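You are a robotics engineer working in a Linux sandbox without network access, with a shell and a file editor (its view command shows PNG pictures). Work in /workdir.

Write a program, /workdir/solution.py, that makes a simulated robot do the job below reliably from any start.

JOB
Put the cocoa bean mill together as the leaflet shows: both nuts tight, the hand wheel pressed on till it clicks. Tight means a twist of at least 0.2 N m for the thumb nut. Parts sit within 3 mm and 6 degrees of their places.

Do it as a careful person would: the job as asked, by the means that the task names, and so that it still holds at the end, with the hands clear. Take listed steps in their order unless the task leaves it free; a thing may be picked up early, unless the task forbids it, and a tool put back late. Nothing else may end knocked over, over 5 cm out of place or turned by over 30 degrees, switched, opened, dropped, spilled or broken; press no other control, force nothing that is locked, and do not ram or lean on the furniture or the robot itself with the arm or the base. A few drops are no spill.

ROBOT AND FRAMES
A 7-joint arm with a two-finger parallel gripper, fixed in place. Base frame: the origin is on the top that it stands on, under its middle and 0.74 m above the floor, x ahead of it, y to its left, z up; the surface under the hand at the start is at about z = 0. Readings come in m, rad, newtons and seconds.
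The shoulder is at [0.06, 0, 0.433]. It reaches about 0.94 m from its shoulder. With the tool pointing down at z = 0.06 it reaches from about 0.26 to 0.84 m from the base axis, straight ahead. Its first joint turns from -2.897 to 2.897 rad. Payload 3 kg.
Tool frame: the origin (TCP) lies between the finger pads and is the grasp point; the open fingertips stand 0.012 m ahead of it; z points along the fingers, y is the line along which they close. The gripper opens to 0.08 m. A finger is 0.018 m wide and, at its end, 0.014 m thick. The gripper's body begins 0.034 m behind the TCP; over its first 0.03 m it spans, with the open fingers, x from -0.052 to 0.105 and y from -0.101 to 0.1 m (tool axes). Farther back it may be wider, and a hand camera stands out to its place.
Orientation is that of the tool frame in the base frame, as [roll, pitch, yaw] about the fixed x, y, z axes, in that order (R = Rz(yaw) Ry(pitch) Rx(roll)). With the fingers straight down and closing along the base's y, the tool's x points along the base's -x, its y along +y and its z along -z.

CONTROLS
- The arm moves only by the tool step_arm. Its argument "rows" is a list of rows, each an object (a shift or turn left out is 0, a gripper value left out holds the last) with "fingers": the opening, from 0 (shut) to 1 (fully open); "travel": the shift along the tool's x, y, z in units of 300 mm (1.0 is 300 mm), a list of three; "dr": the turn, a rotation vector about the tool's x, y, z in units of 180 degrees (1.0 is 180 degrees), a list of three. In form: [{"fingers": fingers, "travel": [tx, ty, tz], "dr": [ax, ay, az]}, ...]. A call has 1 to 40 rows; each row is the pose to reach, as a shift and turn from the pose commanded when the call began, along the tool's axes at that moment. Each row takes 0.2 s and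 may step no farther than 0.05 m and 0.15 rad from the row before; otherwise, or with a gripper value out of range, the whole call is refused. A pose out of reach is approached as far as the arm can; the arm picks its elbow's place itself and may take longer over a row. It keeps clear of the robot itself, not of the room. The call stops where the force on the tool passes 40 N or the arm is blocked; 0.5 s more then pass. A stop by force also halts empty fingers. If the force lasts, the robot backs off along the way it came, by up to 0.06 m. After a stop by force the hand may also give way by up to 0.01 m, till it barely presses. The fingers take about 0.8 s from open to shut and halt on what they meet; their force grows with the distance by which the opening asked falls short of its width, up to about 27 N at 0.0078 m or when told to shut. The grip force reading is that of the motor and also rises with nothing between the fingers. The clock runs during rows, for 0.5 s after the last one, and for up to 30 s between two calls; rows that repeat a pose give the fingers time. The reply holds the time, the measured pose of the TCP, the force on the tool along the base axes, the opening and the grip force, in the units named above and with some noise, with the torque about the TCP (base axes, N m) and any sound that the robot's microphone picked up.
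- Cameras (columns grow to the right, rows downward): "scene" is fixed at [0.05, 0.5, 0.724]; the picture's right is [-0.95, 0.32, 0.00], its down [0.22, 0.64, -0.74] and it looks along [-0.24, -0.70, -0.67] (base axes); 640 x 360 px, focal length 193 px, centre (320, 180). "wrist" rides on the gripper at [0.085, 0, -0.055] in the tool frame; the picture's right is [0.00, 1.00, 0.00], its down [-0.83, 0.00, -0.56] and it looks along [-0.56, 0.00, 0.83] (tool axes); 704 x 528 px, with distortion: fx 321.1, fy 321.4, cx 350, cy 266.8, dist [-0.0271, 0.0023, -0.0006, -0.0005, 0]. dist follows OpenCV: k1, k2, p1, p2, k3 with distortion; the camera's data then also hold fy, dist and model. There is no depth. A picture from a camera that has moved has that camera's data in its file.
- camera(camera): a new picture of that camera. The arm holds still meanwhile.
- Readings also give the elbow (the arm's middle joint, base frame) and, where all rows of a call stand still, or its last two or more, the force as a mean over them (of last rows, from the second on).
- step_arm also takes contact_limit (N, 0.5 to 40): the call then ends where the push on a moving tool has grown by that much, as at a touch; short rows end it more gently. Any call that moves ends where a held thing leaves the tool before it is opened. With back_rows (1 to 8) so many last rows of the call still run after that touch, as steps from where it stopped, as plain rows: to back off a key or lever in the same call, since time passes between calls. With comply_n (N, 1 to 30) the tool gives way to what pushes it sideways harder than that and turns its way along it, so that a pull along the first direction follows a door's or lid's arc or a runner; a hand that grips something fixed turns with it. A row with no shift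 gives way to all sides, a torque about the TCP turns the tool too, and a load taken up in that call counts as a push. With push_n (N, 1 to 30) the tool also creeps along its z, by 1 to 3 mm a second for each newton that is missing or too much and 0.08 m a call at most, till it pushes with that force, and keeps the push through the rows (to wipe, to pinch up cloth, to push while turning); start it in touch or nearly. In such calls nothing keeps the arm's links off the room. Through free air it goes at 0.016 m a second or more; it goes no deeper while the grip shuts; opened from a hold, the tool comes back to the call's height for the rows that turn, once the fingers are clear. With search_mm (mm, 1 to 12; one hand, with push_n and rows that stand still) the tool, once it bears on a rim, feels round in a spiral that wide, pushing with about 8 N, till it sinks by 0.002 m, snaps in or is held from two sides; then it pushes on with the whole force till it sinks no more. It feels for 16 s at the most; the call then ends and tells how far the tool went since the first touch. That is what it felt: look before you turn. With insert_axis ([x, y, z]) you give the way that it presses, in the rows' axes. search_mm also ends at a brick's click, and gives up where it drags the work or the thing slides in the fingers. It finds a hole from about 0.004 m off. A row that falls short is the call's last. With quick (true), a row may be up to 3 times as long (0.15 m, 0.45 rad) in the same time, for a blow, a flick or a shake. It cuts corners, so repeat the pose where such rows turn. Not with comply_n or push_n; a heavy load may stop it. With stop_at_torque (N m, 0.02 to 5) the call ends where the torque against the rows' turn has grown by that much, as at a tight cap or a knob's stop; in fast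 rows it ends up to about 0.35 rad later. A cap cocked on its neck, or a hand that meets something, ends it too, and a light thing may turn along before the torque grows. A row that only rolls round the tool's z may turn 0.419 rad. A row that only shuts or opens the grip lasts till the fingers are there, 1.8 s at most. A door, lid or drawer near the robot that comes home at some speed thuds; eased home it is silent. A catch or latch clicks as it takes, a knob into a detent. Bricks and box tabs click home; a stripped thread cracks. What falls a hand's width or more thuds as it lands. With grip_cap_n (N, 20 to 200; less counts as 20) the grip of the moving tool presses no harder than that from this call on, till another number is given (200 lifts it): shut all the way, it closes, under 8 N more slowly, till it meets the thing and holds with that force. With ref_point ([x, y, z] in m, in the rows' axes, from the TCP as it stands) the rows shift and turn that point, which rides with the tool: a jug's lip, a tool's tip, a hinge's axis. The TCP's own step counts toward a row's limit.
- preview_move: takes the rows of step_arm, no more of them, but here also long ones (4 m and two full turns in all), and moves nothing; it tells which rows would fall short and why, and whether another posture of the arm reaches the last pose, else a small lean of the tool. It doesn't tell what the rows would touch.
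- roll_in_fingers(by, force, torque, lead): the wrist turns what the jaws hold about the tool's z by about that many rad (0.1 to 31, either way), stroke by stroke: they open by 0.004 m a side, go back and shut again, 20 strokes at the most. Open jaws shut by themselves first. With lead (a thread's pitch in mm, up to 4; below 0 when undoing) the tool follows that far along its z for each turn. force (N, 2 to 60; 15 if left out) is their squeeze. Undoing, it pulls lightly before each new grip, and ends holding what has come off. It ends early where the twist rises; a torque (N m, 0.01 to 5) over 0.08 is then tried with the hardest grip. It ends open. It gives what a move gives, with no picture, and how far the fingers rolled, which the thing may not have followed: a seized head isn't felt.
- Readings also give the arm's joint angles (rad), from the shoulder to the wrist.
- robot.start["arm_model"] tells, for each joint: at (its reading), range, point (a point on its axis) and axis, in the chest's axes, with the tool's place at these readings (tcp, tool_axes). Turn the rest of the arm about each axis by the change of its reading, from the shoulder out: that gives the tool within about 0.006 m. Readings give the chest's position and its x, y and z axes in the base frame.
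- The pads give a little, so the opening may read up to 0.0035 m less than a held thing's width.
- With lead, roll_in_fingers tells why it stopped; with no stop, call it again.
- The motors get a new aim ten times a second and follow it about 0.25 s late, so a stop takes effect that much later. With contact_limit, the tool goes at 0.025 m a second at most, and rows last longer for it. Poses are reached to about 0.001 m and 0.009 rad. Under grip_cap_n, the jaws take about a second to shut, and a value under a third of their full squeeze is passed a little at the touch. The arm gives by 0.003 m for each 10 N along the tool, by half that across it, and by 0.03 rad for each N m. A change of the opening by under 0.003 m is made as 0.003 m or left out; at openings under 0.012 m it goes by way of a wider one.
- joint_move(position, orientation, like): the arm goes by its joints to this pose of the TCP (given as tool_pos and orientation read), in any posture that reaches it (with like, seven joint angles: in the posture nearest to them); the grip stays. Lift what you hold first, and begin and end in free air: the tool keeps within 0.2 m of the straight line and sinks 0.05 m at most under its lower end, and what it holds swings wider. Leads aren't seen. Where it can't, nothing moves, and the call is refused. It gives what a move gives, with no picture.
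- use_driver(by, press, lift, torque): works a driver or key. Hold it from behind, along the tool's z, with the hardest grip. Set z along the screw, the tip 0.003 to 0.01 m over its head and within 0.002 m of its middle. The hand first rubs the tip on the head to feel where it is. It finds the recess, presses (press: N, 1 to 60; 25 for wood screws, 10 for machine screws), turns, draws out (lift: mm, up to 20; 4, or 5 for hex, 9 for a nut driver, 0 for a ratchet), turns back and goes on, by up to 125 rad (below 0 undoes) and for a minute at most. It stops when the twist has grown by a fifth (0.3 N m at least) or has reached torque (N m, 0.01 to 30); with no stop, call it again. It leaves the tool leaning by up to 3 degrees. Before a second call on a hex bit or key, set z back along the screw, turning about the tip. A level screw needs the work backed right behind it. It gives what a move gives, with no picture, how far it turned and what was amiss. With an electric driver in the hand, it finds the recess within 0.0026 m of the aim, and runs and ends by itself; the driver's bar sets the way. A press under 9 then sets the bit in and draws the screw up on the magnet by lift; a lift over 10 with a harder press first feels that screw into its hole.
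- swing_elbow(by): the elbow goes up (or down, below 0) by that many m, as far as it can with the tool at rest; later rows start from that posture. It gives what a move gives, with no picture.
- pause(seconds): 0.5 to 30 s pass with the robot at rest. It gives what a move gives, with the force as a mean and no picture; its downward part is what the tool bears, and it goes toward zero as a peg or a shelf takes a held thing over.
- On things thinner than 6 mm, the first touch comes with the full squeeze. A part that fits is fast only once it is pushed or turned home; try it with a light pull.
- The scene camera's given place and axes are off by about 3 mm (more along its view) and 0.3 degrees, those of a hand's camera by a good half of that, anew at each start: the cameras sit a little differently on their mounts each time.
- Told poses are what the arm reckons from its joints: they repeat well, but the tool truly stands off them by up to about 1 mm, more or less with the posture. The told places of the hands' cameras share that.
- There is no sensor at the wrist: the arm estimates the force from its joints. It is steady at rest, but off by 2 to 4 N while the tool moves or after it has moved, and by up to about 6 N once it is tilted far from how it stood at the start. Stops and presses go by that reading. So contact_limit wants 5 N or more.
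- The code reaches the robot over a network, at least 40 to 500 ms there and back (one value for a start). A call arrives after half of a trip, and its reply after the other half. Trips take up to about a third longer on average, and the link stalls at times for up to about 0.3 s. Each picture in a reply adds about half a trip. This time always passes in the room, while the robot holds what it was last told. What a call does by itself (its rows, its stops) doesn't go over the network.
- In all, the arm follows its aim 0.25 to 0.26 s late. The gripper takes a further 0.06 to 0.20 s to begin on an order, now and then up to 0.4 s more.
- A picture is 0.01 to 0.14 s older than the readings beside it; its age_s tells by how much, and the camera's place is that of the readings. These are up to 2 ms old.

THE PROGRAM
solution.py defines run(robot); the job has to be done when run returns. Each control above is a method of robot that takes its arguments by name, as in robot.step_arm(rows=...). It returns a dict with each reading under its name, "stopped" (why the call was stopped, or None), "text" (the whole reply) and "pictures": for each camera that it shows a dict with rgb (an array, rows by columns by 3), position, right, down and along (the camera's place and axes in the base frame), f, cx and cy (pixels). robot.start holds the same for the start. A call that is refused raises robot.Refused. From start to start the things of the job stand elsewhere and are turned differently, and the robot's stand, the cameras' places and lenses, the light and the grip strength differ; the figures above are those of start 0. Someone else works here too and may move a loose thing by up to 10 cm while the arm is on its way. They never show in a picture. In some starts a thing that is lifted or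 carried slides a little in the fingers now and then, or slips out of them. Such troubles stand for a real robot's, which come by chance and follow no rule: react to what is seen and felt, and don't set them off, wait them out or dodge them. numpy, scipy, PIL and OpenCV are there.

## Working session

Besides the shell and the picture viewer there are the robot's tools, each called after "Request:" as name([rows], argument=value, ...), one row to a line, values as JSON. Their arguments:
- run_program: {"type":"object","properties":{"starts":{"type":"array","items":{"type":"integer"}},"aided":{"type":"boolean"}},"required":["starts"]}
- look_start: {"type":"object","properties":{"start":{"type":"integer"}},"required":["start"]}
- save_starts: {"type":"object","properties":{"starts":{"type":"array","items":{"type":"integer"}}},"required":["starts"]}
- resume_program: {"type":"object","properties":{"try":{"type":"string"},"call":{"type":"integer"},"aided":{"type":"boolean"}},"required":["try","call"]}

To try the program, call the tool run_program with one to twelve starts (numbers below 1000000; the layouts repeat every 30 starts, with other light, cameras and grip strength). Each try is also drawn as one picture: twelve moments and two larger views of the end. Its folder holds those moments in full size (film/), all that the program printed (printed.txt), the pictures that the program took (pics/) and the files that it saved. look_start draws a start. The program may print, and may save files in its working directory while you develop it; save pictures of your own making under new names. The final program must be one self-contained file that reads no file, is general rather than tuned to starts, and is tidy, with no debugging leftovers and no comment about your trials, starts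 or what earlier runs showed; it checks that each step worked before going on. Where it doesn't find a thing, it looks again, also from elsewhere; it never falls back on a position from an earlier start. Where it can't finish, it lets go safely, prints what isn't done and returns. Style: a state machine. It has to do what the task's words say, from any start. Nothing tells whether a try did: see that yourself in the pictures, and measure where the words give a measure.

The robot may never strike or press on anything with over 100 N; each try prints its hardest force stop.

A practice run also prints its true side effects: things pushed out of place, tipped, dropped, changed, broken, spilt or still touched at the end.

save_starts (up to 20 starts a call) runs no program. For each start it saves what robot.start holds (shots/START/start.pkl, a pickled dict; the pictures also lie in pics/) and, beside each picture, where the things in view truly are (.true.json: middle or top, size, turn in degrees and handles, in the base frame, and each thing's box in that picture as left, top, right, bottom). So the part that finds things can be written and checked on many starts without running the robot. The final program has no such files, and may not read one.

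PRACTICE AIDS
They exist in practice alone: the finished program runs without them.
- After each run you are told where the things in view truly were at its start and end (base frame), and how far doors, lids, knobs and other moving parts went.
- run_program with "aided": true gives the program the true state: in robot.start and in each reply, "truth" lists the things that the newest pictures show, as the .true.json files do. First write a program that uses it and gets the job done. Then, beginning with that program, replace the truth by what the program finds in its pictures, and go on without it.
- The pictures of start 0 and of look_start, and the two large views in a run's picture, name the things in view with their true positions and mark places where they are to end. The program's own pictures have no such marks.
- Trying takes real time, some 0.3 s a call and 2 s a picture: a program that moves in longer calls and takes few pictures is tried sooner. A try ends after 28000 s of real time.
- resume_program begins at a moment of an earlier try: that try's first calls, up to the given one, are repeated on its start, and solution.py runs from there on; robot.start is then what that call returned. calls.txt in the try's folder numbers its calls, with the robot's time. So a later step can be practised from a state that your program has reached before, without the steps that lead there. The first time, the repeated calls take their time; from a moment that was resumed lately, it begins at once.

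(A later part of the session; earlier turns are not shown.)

```bash
cd /workdir && wc -l src/*.py dev/*.py && cat build.sh && cat src/a_base.py src/b_shape.py src/c_view.py
```

```text
    85 src/a_base.py
   148 src/b_shape.py
   193 src/c_view.py
    54 src/d_parts.py
   153 src/e_find.py
    89 src/f_kin.py
    45 src/g_body.py
   234 src/h_arm.py
   128 src/i_kinds.py
   125 src/j_room.py
   123 src/k_plan.py
   294 src/m_job.py
    15 dev/cal0.py
    38 dev/col.py
    25 dev/det1.py
    33 dev/det2.py
    16 dev/det3.py
     9 dev/det4.py
    23 dev/exp2.py
    50 dev/exp3.py
    46 dev/explib.py
    20 dev/fit_frame.py
    57 dev/fit_parts.py
    18 dev/fit_parts2.py
    14 dev/kin.py
    14 dev/lay2.py
    20 dev/lay3.py
     7 dev/layouts.py
    66 dev/lib.py
    43 dev/meas.py
     9 dev/mont.py
    16 dev/o2.py
    17 dev/o3.py
    27 dev/plan1.py
    14 dev/plan2.py
    57 dev/plan3.py
    18 dev/plot.py
    33 dev/show.py
    16 dev/survey.py
    16 dev/t1.py
    11 dev/t2.py
     8 dev/t3.py
    18 dev/t4.py
    54 dev/wrap.py
  2499 total
#!/bin/bash
# usage: build.sh "{'until':'...'}"   |  build.sh final
cd /workdir
if [ "$1" = final ]; then cat src/*.py > solution.py; else (cat src/*.py; echo; echo "OPTS = ${1:-dict()}"; cat dev/wrap.py) > solution.py; fi
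python3 -c "import ast;ast.parse(open('solution.py').read())"
import copy
import functools
import itertools

import cv2
import numpy as np
from scipy.spatial import ConvexHull
from scipy.spatial.transform import Rotation

MM = 0.001
X_AXIS, Y_AXIS, Z_AXIS = np.eye(3)


# --------------------------------------------------------------------------
# Rigid transforms
# --------------------------------------------------------------------------

def unit(v):
    v = np.asarray(v, float)
    return v / (np.linalg.norm(v, axis=-1, keepdims=True) + 1e-12)


def wrap(angle, period=2 * np.pi):
    return (angle + period / 2) % period - period / 2


def rotation(rotvec):
    return cv2.Rodrigues(np.asarray(rotvec, float))[0]


def rotvec_of(matrix):
    return Rotation.from_matrix(matrix[:3, :3]).as_rotvec()


def transform(position=(0, 0, 0), rot=None):
    pose = np.eye(4)
    pose[:3, 3] = position
    if rot is not None:
        pose[:3, :3] = rot
    return pose


def shift(x=0.0, y=0.0, z=0.0):
    return transform((x, y, z))


def turn(axis, angle):
    return transform(rot=rotation(np.asarray(axis, float) * angle))


def flat_pose(x, y, yaw, z=0.0):
    return shift(x, y, z) @ turn(Z_AXIS, yaw)


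def twist(six):
    """The transform of a shift (first three) and a rotation vector (last three)."""
    return transform(six[:3], rotation(six[3:6]))


def inverse(pose):
    return transform(-pose[:3, :3].T @ pose[:3, 3], pose[:3, :3].T)


def apply(pose, points):
    return np.asarray(points, float) @ pose[:3, :3].T + pose[:3, 3]


def yaw_of(pose):
    return np.arctan2(pose[1, 0], pose[0, 0])


def place_of(pose):
    return pose[0, 3], pose[1, 3], yaw_of(pose)


def gap(a, b):
    """Distance and angle between two poses."""
    return np.linalg.norm(a[:3, 3] - b[:3, 3]), np.linalg.norm(rotvec_of(inverse(a) @ b))


def blend(a, b, share):
    rot = a[:3, :3] @ rotation(rotvec_of(inverse(a) @ b) * share)
    return transform(a[:3, 3] + share * (b[:3, 3] - a[:3, 3]), rot)


# --------------------------------------------------------------------------
# Shapes: unions of convex solids, with lines drawn on them
# --------------------------------------------------------------------------

WOOD, STEEL, BLACK, BRASS, RED, GREEN = range(6)


def box(x0, x1, y0, y1, z0, z1):
    return np.array(list(itertools.product((x0, x1), (y0, y1), (z0, z1))), float)


def ring(radius, z, x=0.0, y=0.0, sides=32):
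    a = np.arange(sides) * 2 * np.pi / sides
    return np.c_[x + radius * np.cos(a), y + radius * np.sin(a), np.full(sides, z)]


def rod(radius, z0, z1, x=0.0, y=0.0, sides=32):
    return np.vstack([ring(radius, z0, x, y, sides), ring(radius, z1, x, y, sides)])


def oblong(half_x, half_y, z):
    return np.array([[-half_x, -half_y, z], [half_x, -half_y, z], [half_x, half_y, z], [-half_x, half_y, z]], float)


def mirrored(solids, axis):
    flip = np.ones(3)
    flip[axis] = -1
    return solids + [s * flip for s in solids]


class Boxes:
    """Boxes in any attitude, for telling how near things come to each other."""

    FAR = 0.04

    def __init__(self, poses, halves):
        self.poses, self.halves = poses, halves

    @staticmethod
    def around(solids):
        low, high = (np.array([end(s, axis=0) for s in solids]) * MM for end in (np.min, np.max))
        return Boxes(np.array([shift(*middle) for middle in (low + high) / 2]), (high - low) / 2)

    @staticmethod
    def joined(many):
        return Boxes(np.concatenate([b.poses for b in many]), np.concatenate([b.halves for b in many]))

    def moved(self, pose):
        return Boxes(pose @ self.poses, self.halves)

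    def lowest(self, poses):
        """The height of the lowest corner at each of the poses."""
        placed = np.asarray(poses)[:, None] @ self.poses
        return np.min(placed[..., 2, 3] - np.sum(np.abs(placed[..., 2, :3]) * self.halves, 2), 1)

    def distances(self, points):
        """From each point to each box: (points, boxes)."""
        rot = self.poses[:, :3, :3]
        local = np.tensordot(points, rot, (1, 1)) - np.einsum('ba,bak->bk', self.poses[:, :3, 3], rot)
        return np.linalg.norm(np.maximum(np.abs(local) - self.halves, 0), axis=2)

    def clearance(self, body, poses):
        """The least gap to these boxes of a body of boxes, at each of its poses; FAR at the most."""
        placed = (np.asarray(poses)[:, None] @ body.poses).reshape(-1, 4, 4)
        halves = np.tile(body.halves, (len(poses), 1))
        i, j = np.nonzero(self.distances(placed[:, :3, 3]) < np.linalg.norm(halves, axis=1)[:, None] + self.FAR)
        ours, theirs = self.poses[j, :3, :3].transpose(0, 2, 1), placed[i, :3, :3].transpose(0, 2, 1)
        crossed = np.cross(ours[:, :, None], theirs[:, None] + 1e-6 * np.array([1, 2, 3])).reshape(-1, 9, 3)
        axes = unit(np.concatenate([ours, theirs, crossed], 1))
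        apart = np.abs(axes @ (placed[i, :3, 3] - self.poses[j, :3, 3])[..., None])
        apart -= np.abs(axes @ ours.transpose(0, 2, 1)) @ self.halves[j, :, None]
        apart -= np.abs(axes @ theirs.transpose(0, 2, 1)) @ halves[i, :, None]
        least = np.full(len(poses), self.FAR)
        np.minimum.at(least, i // len(body.halves), apart.max(1)[:, 0])
        return least


class Shape:
    """Convex solids by their colour, and closed lines on their faces, all given by corner points in mm.

    The first `rough` solids stand for the thing only roughly, and their edges count for little.
    """

    def __init__(self, coloured, lines=(), rough=0):
        solids = [solid for group in coloured.values() for solid in group]
        self.colours = np.array([colour for colour, group in coloured.items() for _ in group])
        self.pieces = [solid * MM for solid in solids]
        self.corners = np.vstack(list(solids) + list(lines)) * MM
        self.trust = np.where(np.arange(len(self.corners)) < sum(map(len, solids[:rough])), 0.1, 1.0)
        planes, self.first_plane, edges, base = [], [], [], 0
        for solid in solids:
            self.first_plane.append(len(planes))
            hull = ConvexHull(solid * MM)
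            keys = [tuple(np.round(e, 5) + 0.0) for e in hull.equations]
            planes += [hull.equations[keys.index(k)] for k in dict.fromkeys(keys)]
            for i, neighbours in enumerate(hull.neighbors):
                for j in neighbours:
                    if i < j and hull.equations[i, :3] @ hull.equations[j, :3] < 0.9999:
                        a, b = set(hull.simplices[i]) & set(hull.simplices[j])
                        edges.append((base + a, base + b, *hull.equations[i, :3], *hull.equations[j, :3], 0))
            base += len(solid)
        for line in lines:
            edges += [(base + i, base + (i + 1) % len(line), 0, 0, 1, 0, 0, 1, 1) for i in range(len(line))]
            base += len(line)
        edges = np.array(edges, float)
        self.planes = np.array(planes)
        self.ends = edges[:, :2].astype(int)
        self.faces = edges[:, 2:8].reshape(-1, 2, 3)
        self.drawn = edges[:, 8] > 0
        self.sharp = np.sum(self.faces[:, 0] * self.faces[:, 1], 1) < 0.92
        self.low, self.high = self.corners.min(0), self.corners.max(0)
        self.boxes = Boxes.around(solids)

    def cast(self, eye, rays):
        """How many ray lengths from the eye each ray first meets the shape, with the normal and colour there."""
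        slope = rays @ self.planes[:, :3].T
        slope[np.abs(slope) < 1e-12] = 1e-12
        t = -(self.planes[:, :3] @ eye + self.planes[:, 3]) / slope
        entering = np.where(slope < 0, t, -np.inf)
        enter = np.maximum.reduceat(entering, self.first_plane, axis=1)
        leave = np.minimum.reduceat(np.where(slope > 0, t, np.inf), self.first_plane, axis=1)
        depth = np.where((enter < leave) & (enter > 0), enter, np.inf).min(1)
        face = np.argmax(entering == depth[:, None], axis=1)
        solid = np.searchsorted(self.first_plane, face, side='right') - 1
        return depth, self.planes[face, :3] * np.isfinite(depth)[:, None], self.colours[solid]

    def edge_samples(self, eye, spacing):
        """Samples (corner, corner, share between) of the edges that can be seen from the eye."""
        a, b = self.corners[self.ends[:, 0]], self.corners[self.ends[:, 1]]
        facing = np.einsum('efk,ek->ef', self.faces, eye - a) > 0
        shown = self.drawn | (facing[:, 0] != facing[:, 1]) | (self.sharp & facing[:, 0])
        ends = self.ends[shown]
        counts = np.maximum(1, np.round(np.linalg.norm(b - a, axis=1)[shown] / spacing)).astype(int)
        edge = np.repeat(np.arange(len(ends)), counts)
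        share = (np.arange(len(edge)) - np.repeat(np.cumsum(counts) - counts, counts) + 0.5) / counts[edge]
        a, b = self.corners[ends[edge, 0]], self.corners[ends[edge, 1]]
        rays = a + share[:, None] * (b - a) - eye
        aside = unit(np.cross(rays, b - a)) * 0.15 * MM
        near, near_face, _ = self.cast(eye, rays + aside)
        far, far_face, _ = self.cast(eye, rays - aside)
        slack = 1.5 * MM / np.linalg.norm(rays, axis=1)
        near, far = np.minimum(near, 9.0), np.minimum(far, 9.0)
        crease = (np.sum(near_face * far_face, 1) < 0.92) | (np.abs(near - far) > 2 * slack)
        keep = (np.maximum(near, far) > 1 - slack) & (crease | self.drawn[shown][edge])
        outline = np.maximum(near, far) == 9.0
        return ends[edge[keep]], share[keep], outline[keep]


# --------------------------------------------------------------------------
# Pictures, and fitting shapes to their edges
# --------------------------------------------------------------------------

class View:
    """A picture with its camera's data. `mount` corrects the camera's told place."""

    def __init__(self, picture, mount=None):
        self.rgb = np.ascontiguousarray(picture['rgb'])
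        self.height, self.width = self.rgb.shape[:2]
        u, _, vt = np.linalg.svd(np.c_[picture['right'], picture['down'], picture['along']])
        self.told = transform(picture['position'], u @ vt)
        self.focal = np.array([picture['f'], picture.get('fy', picture['f'])])
        self.centre = np.array([picture['cx'], picture['cy']]) - 0.5
        self.dist = np.array(picture.get('dist', np.zeros(5)), float)
        self.tone = cv2.GaussianBlur(self.rgb.astype(np.float32), (0, 0), 0.6)
        self.tone *= 128 / np.percentile(self.tone.max(2), 60)
        self.free = np.ones((self.height, self.width), bool)
        self.remount(np.zeros(6) if mount is None else mount)

    def remount(self, mount):
        self.pose = self.told @ twist(mount)
        self.eye = self.pose[:3, 3]

    def hide(self, pieces):
        """Masks out convex pieces, each given by its corners."""
        mask = self.free.astype(np.uint8)
        for piece in pieces:
            cv2.fillConvexPoly(mask, cv2.convexHull(np.round(self.project(piece)).astype(np.int32)), 0)
        self.free = cv2.erode(mask, np.ones((5, 5))) > 0

    def project_local(self, points):
        x, y = (points[..., i] / np.maximum(points[..., 2], 1e-3) for i in (0, 1))
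        k1, k2, p1, p2, k3 = self.dist
        r = np.minimum(x * x + y * y, 4.0)
        gain = 1 + r * (k1 + r * (k2 + r * k3))
        x, y = x * gain + 2 * p1 * x * y + p2 * (r + 2 * x * x), y * gain + 2 * p2 * x * y + p1 * (r + 2 * y * y)
        return np.stack([x, y], -1) * self.focal + self.centre

    def project(self, points):
        return self.project_local(apply(inverse(self.pose), points))

    def rays(self, pixels):
        matrix = np.array([[self.focal[0], 0, self.centre[0]], [0, self.focal[1], self.centre[1]], [0, 0, 1]])
        flat = cv2.undistortPoints(np.asarray(pixels, float).reshape(-1, 1, 2), matrix, self.dist)[:, 0]
        return np.c_[flat, np.ones(len(flat))] @ self.pose[:3, :3].T

    def on_level(self, pixels, z):
        rays = self.rays(pixels)
        return self.eye + rays * ((z - self.eye[2]) / np.minimum(rays[:, 2], -1e-3))[:, None]

    def shows(self, pixels, margin=3):
        u, v = pixels[..., 0], pixels[..., 1]
        inside = (u > margin) & (u < self.width - 1 - margin) & (v > margin) & (v < self.height - 1 - margin)
        return inside & self.free[np.clip(v, 0, self.height - 1).astype(int), np.clip(u, 0, self.width - 1).astype(int)]

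    def sample(self, pixels, image=None):
        image = self.tone if image is None else image
        grid = pixels.reshape(len(pixels), -1, 2).astype(np.float32)
        values = cv2.remap(image, grid[..., 0], grid[..., 1], cv2.INTER_LINEAR, borderMode=cv2.BORDER_REPLICATE)
        return values.reshape(pixels.shape[:-1] + image.shape[2:])


class Edges:
    """The edges that a shape at a pose should show in a view, less those hidden by other things."""

    def __init__(self, shape, pose, view, others=(), step=3.0):
        self.view = view
        eye = apply(inverse(pose), view.eye)
        spacing = step * np.linalg.norm(eye - (shape.low + shape.high) / 2) / view.focal[0]
        ends, share, outline = shape.edge_samples(eye, spacing)
        a, b = shape.corners[ends[:, 0]], shape.corners[ends[:, 1]]
        points = a + share[:, None] * (b - a)
        placed = apply(pose, points)
        keep = view.shows(view.project(placed)) & ((placed - view.eye) @ view.pose[:3, 2] > 0.02)
        for other, other_pose in others:
            if keep.any():
                back = inverse(other_pose)
                other_eye = apply(back, view.eye)
                rays = apply(back, placed[keep]) - other_eye
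                keep[keep] = other.cast(other_eye, rays)[0] > 1 - MM / np.linalg.norm(rays, axis=1)
        self.ends, self.share, self.outline = ends[keep], share[keep], outline[keep]
        self.points, self.tangents, self.trust = points[keep], unit(b - a)[keep], shape.trust[ends[keep, 0]]

    def place(self, pose):
        placed = apply(pose, self.points)
        self.pixels = self.view.project(placed)
        self.along = unit(self.view.project(placed + self.tangents @ pose[:3, :3].T * 1e-4) - self.pixels)
        self.across = self.along[:, ::-1] * (1, -1)

    def measure(self, pose, reach):
        """Finds the picture's edge within `reach` pixels across each sample; gives its offset and strength."""
        self.place(pose)
        offsets = np.arange(-reach - 1.0, reach + 1.01, 0.5)
        grid = (self.pixels[:, None, None] + offsets[None, :, None, None] * self.across[:, None, None]
                + np.array([-1.0, 0.0, 1.0])[None, None, :, None] * self.along[:, None, None])
        profile = self.view.sample(grid).mean(2)
        slope = np.linalg.norm(profile[:, 2:] - profile[:, :-2], axis=2)
        left, mid, right = slope[:, :-2], slope[:, 1:-1], slope[:, 2:]
        offsets = offsets[2:-2]
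        worth = np.sqrt(mid) * ((mid >= left) & (mid > right)) * np.exp(-0.5 * (offsets / (0.7 * reach)) ** 2)
        at = np.arange(len(mid)), worth.argmax(1)
        fine = 0.25 * (left[at] - right[at]) / np.minimum(left[at] - 2 * mid[at] + right[at], -1e-6)
        self.offset = offsets[at[1]] + np.clip(fine, -0.25, 0.25)
        self.strength = np.where(worth[at] > 0, np.clip((mid[at] - 2.0) / 10.0, 0, 1), 0)
        self.found = self.pixels + self.offset[:, None] * self.across

    def contrast(self, poses):
        """How much the picture changes across the samples, from 0 to 1, at each of many poses."""
        placed = self.points @ poses[:, :3, :3].transpose(0, 2, 1) + poses[:, None, :3, 3]
        pixels = self.view.project(placed)
        change = self.view.sample(pixels + 1.5 * self.across) - self.view.sample(pixels - 1.5 * self.across)
        return np.minimum(np.linalg.norm(change, axis=2) / 25, 1) @ self.trust / self.trust.sum()

    def misses(self, camera_from_shape):
        pixels = self.view.project_local(apply(camera_from_shape, self.points))
        return np.sum((pixels - self.found) * self.across, 1)


class Fit:
    """A shape's pose as fitted to pictures, and the share of its edge samples that the pictures bear out."""

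    def __init__(self, pose, score, samples, mount=None):
        self.pose, self.score, self.samples, self.mount = pose, score, samples, mount


FLAT = (0.02, 0.02, 0, 0, 0, 0.3)
MOUNT_SPREAD = np.array([1.5 * MM] * 3 + [0.003] * 3)


def fit_shape(shape, pose, views, spread=FLAT, reaches=(5, 3, 2, 1.5), others=(), axes=None, mount=None):
    """Moves a shape onto its edges in the views.

    `spread` tells how far the pose may be off along and about the `axes` (0 holds that axis); these are the
    base's at the shape's origin unless given. Given a `mount`, the camera's place on the hand is fitted as well.
    """
    axes = shift(*pose[:3, 3]) if axes is None else axes
    local = inverse(axes) @ pose
    spread = np.r_[spread, np.zeros(6) if mount is None else MOUNT_SPREAD]
    free = np.flatnonzero(spread)
    state = np.r_[np.zeros(6), np.zeros(6) if mount is None else mount]

    def misses(x):
        cameras = [e.view.pose if mount is None else e.view.told @ twist(x[6:]) for e in edges]
        return np.concatenate([e.misses(inverse(c) @ axes @ twist(x) @ local) for e, c in zip(edges, cameras)])

    for reach in reaches:
        edges = [e for e in (Edges(shape, pose, view, others) for view in views) if len(e.points) > 5]
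        if not edges:
            return Fit(pose, 0.0, 0, mount)
        for e in edges:
            e.measure(pose, reach)
        strength = np.concatenate([e.strength * np.where(e.outline | (reach < 5), 1.0, 0.15) for e in edges])
        trust = np.concatenate([e.trust for e in edges])
        miss = misses(state)
        jac = np.stack([(misses(state + 1e-5 * np.eye(12)[i]) - miss) / 1e-5 for i in free], 1)
        step, prior = np.zeros(len(free)), 2.0 / spread[free] ** 2
        for scale in (1.0, 0.6, 0.4, 0.3, 0.3, 0.3):
            weight = trust * strength / (1 + ((miss + jac @ step) / (scale * reach + 0.15)) ** 2) ** 2
            step = -np.linalg.solve(jac.T @ (jac * weight[:, None]) + np.diag(prior),
                                    jac.T @ (weight * miss) + prior * state[free])
        state[free] += step
        pose = axes @ twist(state) @ local
        if mount is not None:
            for view in views:
                view.remount(state[6:])
    score = np.average(strength * (np.abs(miss + jac @ step) < 0.5 * reaches[-1]), weights=trust)
    return Fit(pose, score, len(miss), None if mount is None else state[6:])


def search_shape(shape, pose, view, ranges, spread, others=(), axes=None):
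    """Like fit_shape, but it first tries all of a grid of shifts and turns, given as six lists of values."""
    axes = shift(*pose[:3, 3]) if axes is None else axes
    grid = np.array(list(itertools.product(*ranges)), float)
    moves = np.tile(np.eye(4), (len(grid), 1, 1))
    moves[:, :3, :3], moves[:, :3, 3] = Rotation.from_rotvec(grid[:, 3:]).as_matrix(), grid[:, :3]
    poses, seeds = axes @ moves @ inverse(axes) @ pose, [pose]
    edges = Edges(shape, pose, view, others, step=6.0)
    if len(edges.points) > 5:
        edges.place(pose)
        contrast = np.concatenate([edges.contrast(batch) for batch in np.array_split(poses, len(poses) // 3000 + 1)])
        pitch = np.array([np.ptp(values) / max(len(values) - 1, 1) + 1e-9 for values in ranges])
        for _ in range(5):
            seeds.append(poses[contrast.argmax()])
            contrast[np.all(np.abs(grid - grid[contrast.argmax()]) < 1.5 * pitch, axis=1)] = 0
    fits = [fit_shape(shape, seed, [view], spread, (3, 2.5, 2, 1.5), others, axes) for seed in seeds]
    return max(fits, key=lambda fit: fit.score + 0.04 * (fit is fits[0]))


def span(low, high, step):
    return np.arange(low, high + step / 2, step)
```

```bash
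cd /workdir && cat src/d_parts.py src/e_find.py
```

```text
# --------------------------------------------------------------------------
# The mill, in mm. Its own axes: x toward the hand wheel, y to the back, z up
# --------------------------------------------------------------------------

STUD_X, STUD_TOP = 51.0, 110.0
WALL_TOP = 61.8
ROLLER_Y, ROLLER_Z = 18.3, 74.6


def lying(points):
    """Lays a solid that was built along z along x."""
    return points[:, [2, 0, 1]]


def rounded(half_x, half_y, radius, z):
    a = np.radians([0, 30, 60, 90])
    arc = np.c_[half_x - radius + radius * np.cos(a), half_y - radius + radius * np.sin(a), np.full(4, z)]
    return np.vstack([arc, (arc * (-1, 1, 1))[::-1], arc * (-1, -1, 1), (arc * (1, -1, 1))[::-1]])


FRAME = Shape({
    GREEN: [box(-81.8, 81.8, -56, 56, 0, 5.6), box(-43.2, 43.2, 49.8, 52, 5.6, 40)]
    + mirrored([box(43.2, 58.8, -51.7, 51.7, 5.6, WALL_TOP)]
               + mirrored([box(43.2, 58.8, 33.8, 41, WALL_TOP, 85.8)], 1), 0)
    + mirrored([box(-43.2, 43.2, 36.1, 40.4, 40, 50), box(-43.2, 43.2, 46.9, 52, 40, 50),
                box(-43.2, 43.2, 36.1, 52, 40, 44)], 1),
    STEEL: mirrored([np.vstack([rod(3.9, WALL_TOP, STUD_TOP - 1.5, STUD_X, 0, 16), ring(3, STUD_TOP, STUD_X, 0, 16)])]
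                    + mirrored([rod(5.8, 5.6, 10.8, 71.2, 44.1, 12)], 1), 0)})
BLOCK = Shape({
    BRASS: [box(-8, 8, -33, 33, 0, 7.8), box(-8, 8, -12, 12, 7.8, 18)]
    + mirrored([np.vstack([box(-8, 8, 24.4, 33, 7.8, 15), box(-8, 8, 26.1, 33, 15, 18)[1::2]])], 1)},
    [oblong(4.4, 4.4, 18), oblong(4.4, 4.4, 0)])
BAR = Shape({STEEL: [box(-8, 8, -33, 33, 0, 12)]}, [ring(4.75, 12, sides=20), ring(4.75, 0, sides=20)])
NUT = Shape({BLACK: [rod(13.3, 3, 15), rod(7, 0, 3, sides=20)]}, [ring(4.1, 15, sides=20), ring(4.1, 0, sides=20)])
ROLLER_STEEL = [lying(solid) for solid in [rod(17.8, -24.8, 24.8), rod(5, -60, 60, sides=20)]
                + mirrored([rod(8, 39.5, 41, sides=20)], 2)]
IDLE_ROLLER = Shape({STEEL: ROLLER_STEEL}, rough=1)
DRIVE_ROLLER = Shape({STEEL: ROLLER_STEEL,
                      BRASS: [lying(np.vstack([rod(4, 60, 76.6, sides=20), ring(2.8, 78, sides=20)]))]}, rough=1)
WHEEL = Shape({RED: [rod(28.7, 16, 27.2, sides=48), rod(11, 0, 16)]})
HOPPER = Shape({
    STEEL: mirrored([box(-41.7, 41.7, 42.3, 45, 0, 55.3)], 1)
    + [box(-33, 33, -45, 45, 53.3, 55.3), np.vstack([oblong(25, 12.3, 55.3), oblong(34, 51.3, 100.5)])],
    BLACK: [box(-32.4, 32.4, -5.8, 5.8, 99, 107.2)]},
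    [oblong(31, 48, 100.5)])
PAN = Shape({STEEL: [np.vstack([rounded(41.2, 47.8, 3.7, 0), rounded(41.2, 47.8, 3.7, 29.8)])],
             BLACK: [box(-8.6, 8.6, -69.5, -47, 8, 26.3)]}, [rounded(38.8, 45.4, 2.7, 29.8)])
REST = Shape({
    STEEL: [box(-61.8, 61.8, -50, 50, 0, 6)]
    + mirrored([box(46, 58, -27, 27, 6, 30), box(46, 58, -50, 50, 6, 22)]
               + mirrored([box(46, 58, 39, 50, 6, 30)], 1), 0)})
LEAFLET = Shape({STEEL: [np.vstack([oblong(210, 96.5, 0), box(-210, 210, 37, 39, 264, 265)])]})


# --------------------------------------------------------------------------
# Finding things that stand on the table
# --------------------------------------------------------------------------

# Each hue's stretch in (log red/green, log green/blue), measured from the table's wood.
HUES = {WOOD: ((-0.09, -0.17), (0.06, 0.1)), STEEL: ((-0.35, -0.5), (-0.27, -0.4)), BRASS: ((-0.2, 0.24), (-0.03, 0.8)),
        RED: ((0.15, -0.43), (0.85, -0.3)), GREEN: ((-0.5, -0.33), (-0.95, -0.15))}


def colour_shares(view):
    """For each pixel, how far it has each of the colours: (rows, columns, 6)."""
    level = np.log(cv2.GaussianBlur(view.rgb.astype(np.float32), (0, 0), 0.8) + 4)
    hue = level[..., :2] - level[..., 1:]
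    wooden = (hue[..., 0] > 0.2) & (hue[..., 1] > 0.3) & (hue[..., 1] < 0.75) & view.free
    wood = np.median(level[wooden], 0) if wooden.mean() > 0.02 else np.log([160, 112, 65], dtype=np.float32)
    hue -= wood[:2] - wood[1:]
    shares = np.zeros(hue.shape[:2] + (6,), np.float32)
    for colour, (a, b) in HUES.items():
        along, off = np.subtract(b, a, dtype=np.float32), hue - np.float32(a)
        off -= np.clip(off @ along / (along @ along), 0, 1)[..., None] * along
        shares[..., colour] = np.exp(-np.linalg.norm(off, axis=2) / 0.03)
    shares /= shares.sum(2, keepdims=True) + 1e-30
    light = level[..., 1] - wood[1]
    shares[..., BLACK] = shares[..., STEEL] * np.clip((0.25 - light) / 0.4, 0, 1)
    shares[..., STEEL] *= np.clip((light + 0.75) / 0.35, 0, 1)
    return shares


class Stencil:
    """Spots and edges that a shape shows from above when it lies in a given way."""

    def __init__(self, shape, lie=None, ringed=True, keep=lambda points: points[:, 2] > -1):
        self.shape, self.lie = shape, np.eye(4) if lie is None else lie
        corners, back = apply(self.lie, shape.corners), inverse(self.lie)
        low, high = corners.min(0)[:2] - 0.012, corners.max(0)[:2] + 0.012
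        grid = np.stack(np.meshgrid(*(np.arange(a, b, 0.002) for a, b in zip(low, high)), [0.0]), -1)[:, :, 0]
        top = np.array([0, 0, 30.0])
        depth, _, colours = shape.cast(apply(back, top), (grid.reshape(-1, 3) - top) @ back[:3, :3].T)
        hit = np.isfinite(depth)
        spots = grid.reshape(-1, 3) + np.where(hit, 1 - depth, 0)[:, None] * top
        outside = cv2.distanceTransform((~hit).reshape(grid.shape[:2]).astype(np.uint8), cv2.DIST_L2, 3).ravel()
        colours = np.where(hit, colours, np.where(ringed & (outside > 2.2) & (outside < 5), WOOD, -1))
        colours[~keep(spots)] = -1
        main = np.bincount(colours[colours > WOOD]).argmax()
        chosen, weights = [], []
        for colour in np.unique(colours[colours >= 0]):
            own = np.flatnonzero(colours == colour)
            count = min(len(own), 70 if colour in (WOOD, main) else 15)
            chosen.append(np.random.default_rng(0).choice(own, count, replace=False))
            weights.append(np.full(count, (1.0 if colour in (WOOD, main) else min(0.6, len(own) / 50)) / count))
        chosen, weights = np.concatenate(chosen), np.concatenate(weights)
        self.main, self.spots, self.colours, self.weights = main, spots[chosen], colours[chosen], weights / weights.sum()
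        self.radius = np.linalg.norm(self.spots[:, :2], axis=1).max()
        ends, share, _ = shape.edge_samples(apply(back, top + (0.01, 0.02, 0)), self.radius / 14)
        a, b = corners[ends[:, 0]], corners[ends[:, 1]]
        points = a + share[:, None] * (b - a)
        level = (np.abs(unit(b - a)[:, 2]) < 0.9) & keep(points)
        self.edges, self.normals = points[level], np.arctan2(b[level, 0] - a[level, 0], a[level, 1] - b[level, 1])


class Chart:
    """A view laid flat on the table, as colour shares and edge directions."""

    CELL, REACH = 0.002, 1.5

    def __init__(self, view):
        self.view = view
        self.size = int(2 * min(self.REACH * view.eye[2], 0.6) / self.CELL)
        self.origin = view.eye[:2] - self.size * self.CELL / 2
        axis = np.arange(self.size) * self.CELL
        points = np.stack(np.meshgrid(self.origin[0] + axis, self.origin[1] + axis, [0.0]), -1)[:, :, 0]
        pixels = view.project(points)
        seen = view.shows(pixels) & (unit(points - view.eye) @ view.pose[:3, 2] > 0.55)
        shares = colour_shares(view)
        shares = np.dstack([view.sample(pixels, np.ascontiguousarray(shares[..., i:i + 3])) for i in (0, 3)])
        flat = np.log(view.sample(pixels) + 10)
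        dx, dy = (cv2.Sobel(flat, cv2.CV_32F, *order) / 8 for order in ((1, 0), (0, 1)))
        doubled = np.dstack([np.sum(dx * dx - dy * dy, 2), np.sum(2 * dx * dy, 2)])
        doubled /= np.linalg.norm(doubled, axis=2, keepdims=True) + 0.006
        self.layers = np.dstack([shares, cv2.GaussianBlur(doubled, (0, 0), 0.8)]) * seen[..., None]
        self.layers[[0, -1]] = self.layers[:, [0, -1]] = 0

    def cast_down(self, points):
        """The cells on which points appear."""
        eye = self.view.eye
        scale = eye[2] / np.maximum(eye[2] - points[..., 2:], 0.01)
        return (eye[:2] + (points[..., :2] - eye[:2]) * scale - self.origin) / self.CELL

    def without(self, things):
        """A copy in which the given (shape, pose) pairs are blanked."""
        blank = np.zeros((self.size, self.size), np.uint8)
        for shape, pose in things:
            for piece in shape.pieces:
                cells = np.clip(self.cast_down(apply(pose, piece)), -2e4, 2e4)
                cv2.fillConvexPoly(blank, cv2.convexHull(np.round(cells).astype(np.int32)), 1)
        chart = copy.copy(self)
        chart.layers = self.layers.copy()
        chart.layers[blank > 0] = np.eye(8)[WOOD] * 0.7
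        return chart

    def cells(self, places, points):
        """Where in the flattened layers points fall when they are put at each of the places (x, y, yaw)."""
        eye = self.view.eye
        scale = (eye[2] / np.maximum(eye[2] - points[:, 2], 0.01) / self.CELL).astype(np.float32)
        weights = np.c_[places[:, :2] - eye[:2], np.cos(places[:, 2]), np.sin(places[:, 2])].astype(np.float32)
        x, y, one, nil = points[:, 0], points[:, 1], np.ones(len(points)), np.zeros(len(points))
        column, row = (np.clip(weights @ (np.float32(terms) * scale) + (self.size / 2 + 0.5), 0, self.size - 1)
                       .astype(np.int32) for terms in ([one, nil, x, -y], [nil, one, y, x]))
        return (row * self.size + column) * 8

    def colour_scores(self, stencil, places, thin=1):
        weights = np.float32(stencil.weights[::thin] / stencil.weights[::thin].sum())
        return self.layers.take(self.cells(places, stencil.spots[::thin]) + stencil.colours[::thin]) @ weights

    def scores(self, stencil, places):
        """How well the stencil matches at the places, up to about 1."""
        cells, angle = self.cells(places, stencil.edges), np.float32(2 * (stencil.normals + places[:, 2:]))
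        edge = self.layers.take(cells + 6) * np.cos(angle) + self.layers.take(cells + 7) * np.sin(angle)
        return 0.65 * self.colour_scores(stencil, places) + 0.6 * edge.mean(1)

    def polish(self, stencil, places, step):
        """The best place near the given ones, which are about a step apart, as (score, pose)."""
        moves = np.array(list(itertools.product((0, -1, 1), repeat=3))) * (step, step, 1.5 * step / stencil.radius)
        scores = self.scores(stencil, places)
        for share in (0.5, 0.25, 0.12):
            places = (places[np.argsort(-scores)[:16], None] + share * moves).reshape(-1, 3)
            scores = self.scores(stencil, places)
        return scores.max(), flat_pose(*places[scores.argmax()]) @ stencil.lie

    def search(self, stencil, turns, count=45):
        """The likely places for a stencil that looks the same after every `turns` rad."""
        step = float(np.clip(stencil.radius / 9, 0.003, 0.012))
        axis = np.arange(0, self.size * self.CELL, step)
        places = np.stack(np.meshgrid(self.origin[0] + axis, self.origin[1] + axis, [0.0]), -1).reshape(-1, 3)
        height = stencil.spots[stencil.colours == stencil.main, 2].mean()
        middle = self.cells(places, np.array([[0, 0, height]]))[:, 0] // 8
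        for colour, reach, least in ((stencil.main, 0.4, 0.15), (WOOD, 1.2, 0.2)):
            size = 2 * int(reach * stencil.radius / self.CELL) + 1
            keep = cv2.blur(self.layers[..., colour], (size, size)).take(middle) > least
            places, middle = places[keep], middle[keep]
        yaws = np.arange(0, max(turns, 1e-6), 1.5 * step / stencil.radius)
        places = (places[:, None] + yaws[:, None] * Z_AXIS).reshape(-1, 3)
        found = []
        if len(places):
            batches = np.array_split(places, len(places) // 2000 + 1)
            scores = np.concatenate([self.colour_scores(stencil, batch, thin=2) for batch in batches])
            while len(found) < count and scores.max() > 0.5:
                close = np.linalg.norm(places[:, :2] - places[scores.argmax(), :2], axis=1) < 0.6 * stencil.radius
                found.append(self.polish(stencil, places[close][np.argsort(-scores[close])[:200]], step))
                scores[close] = 0
        return found
```

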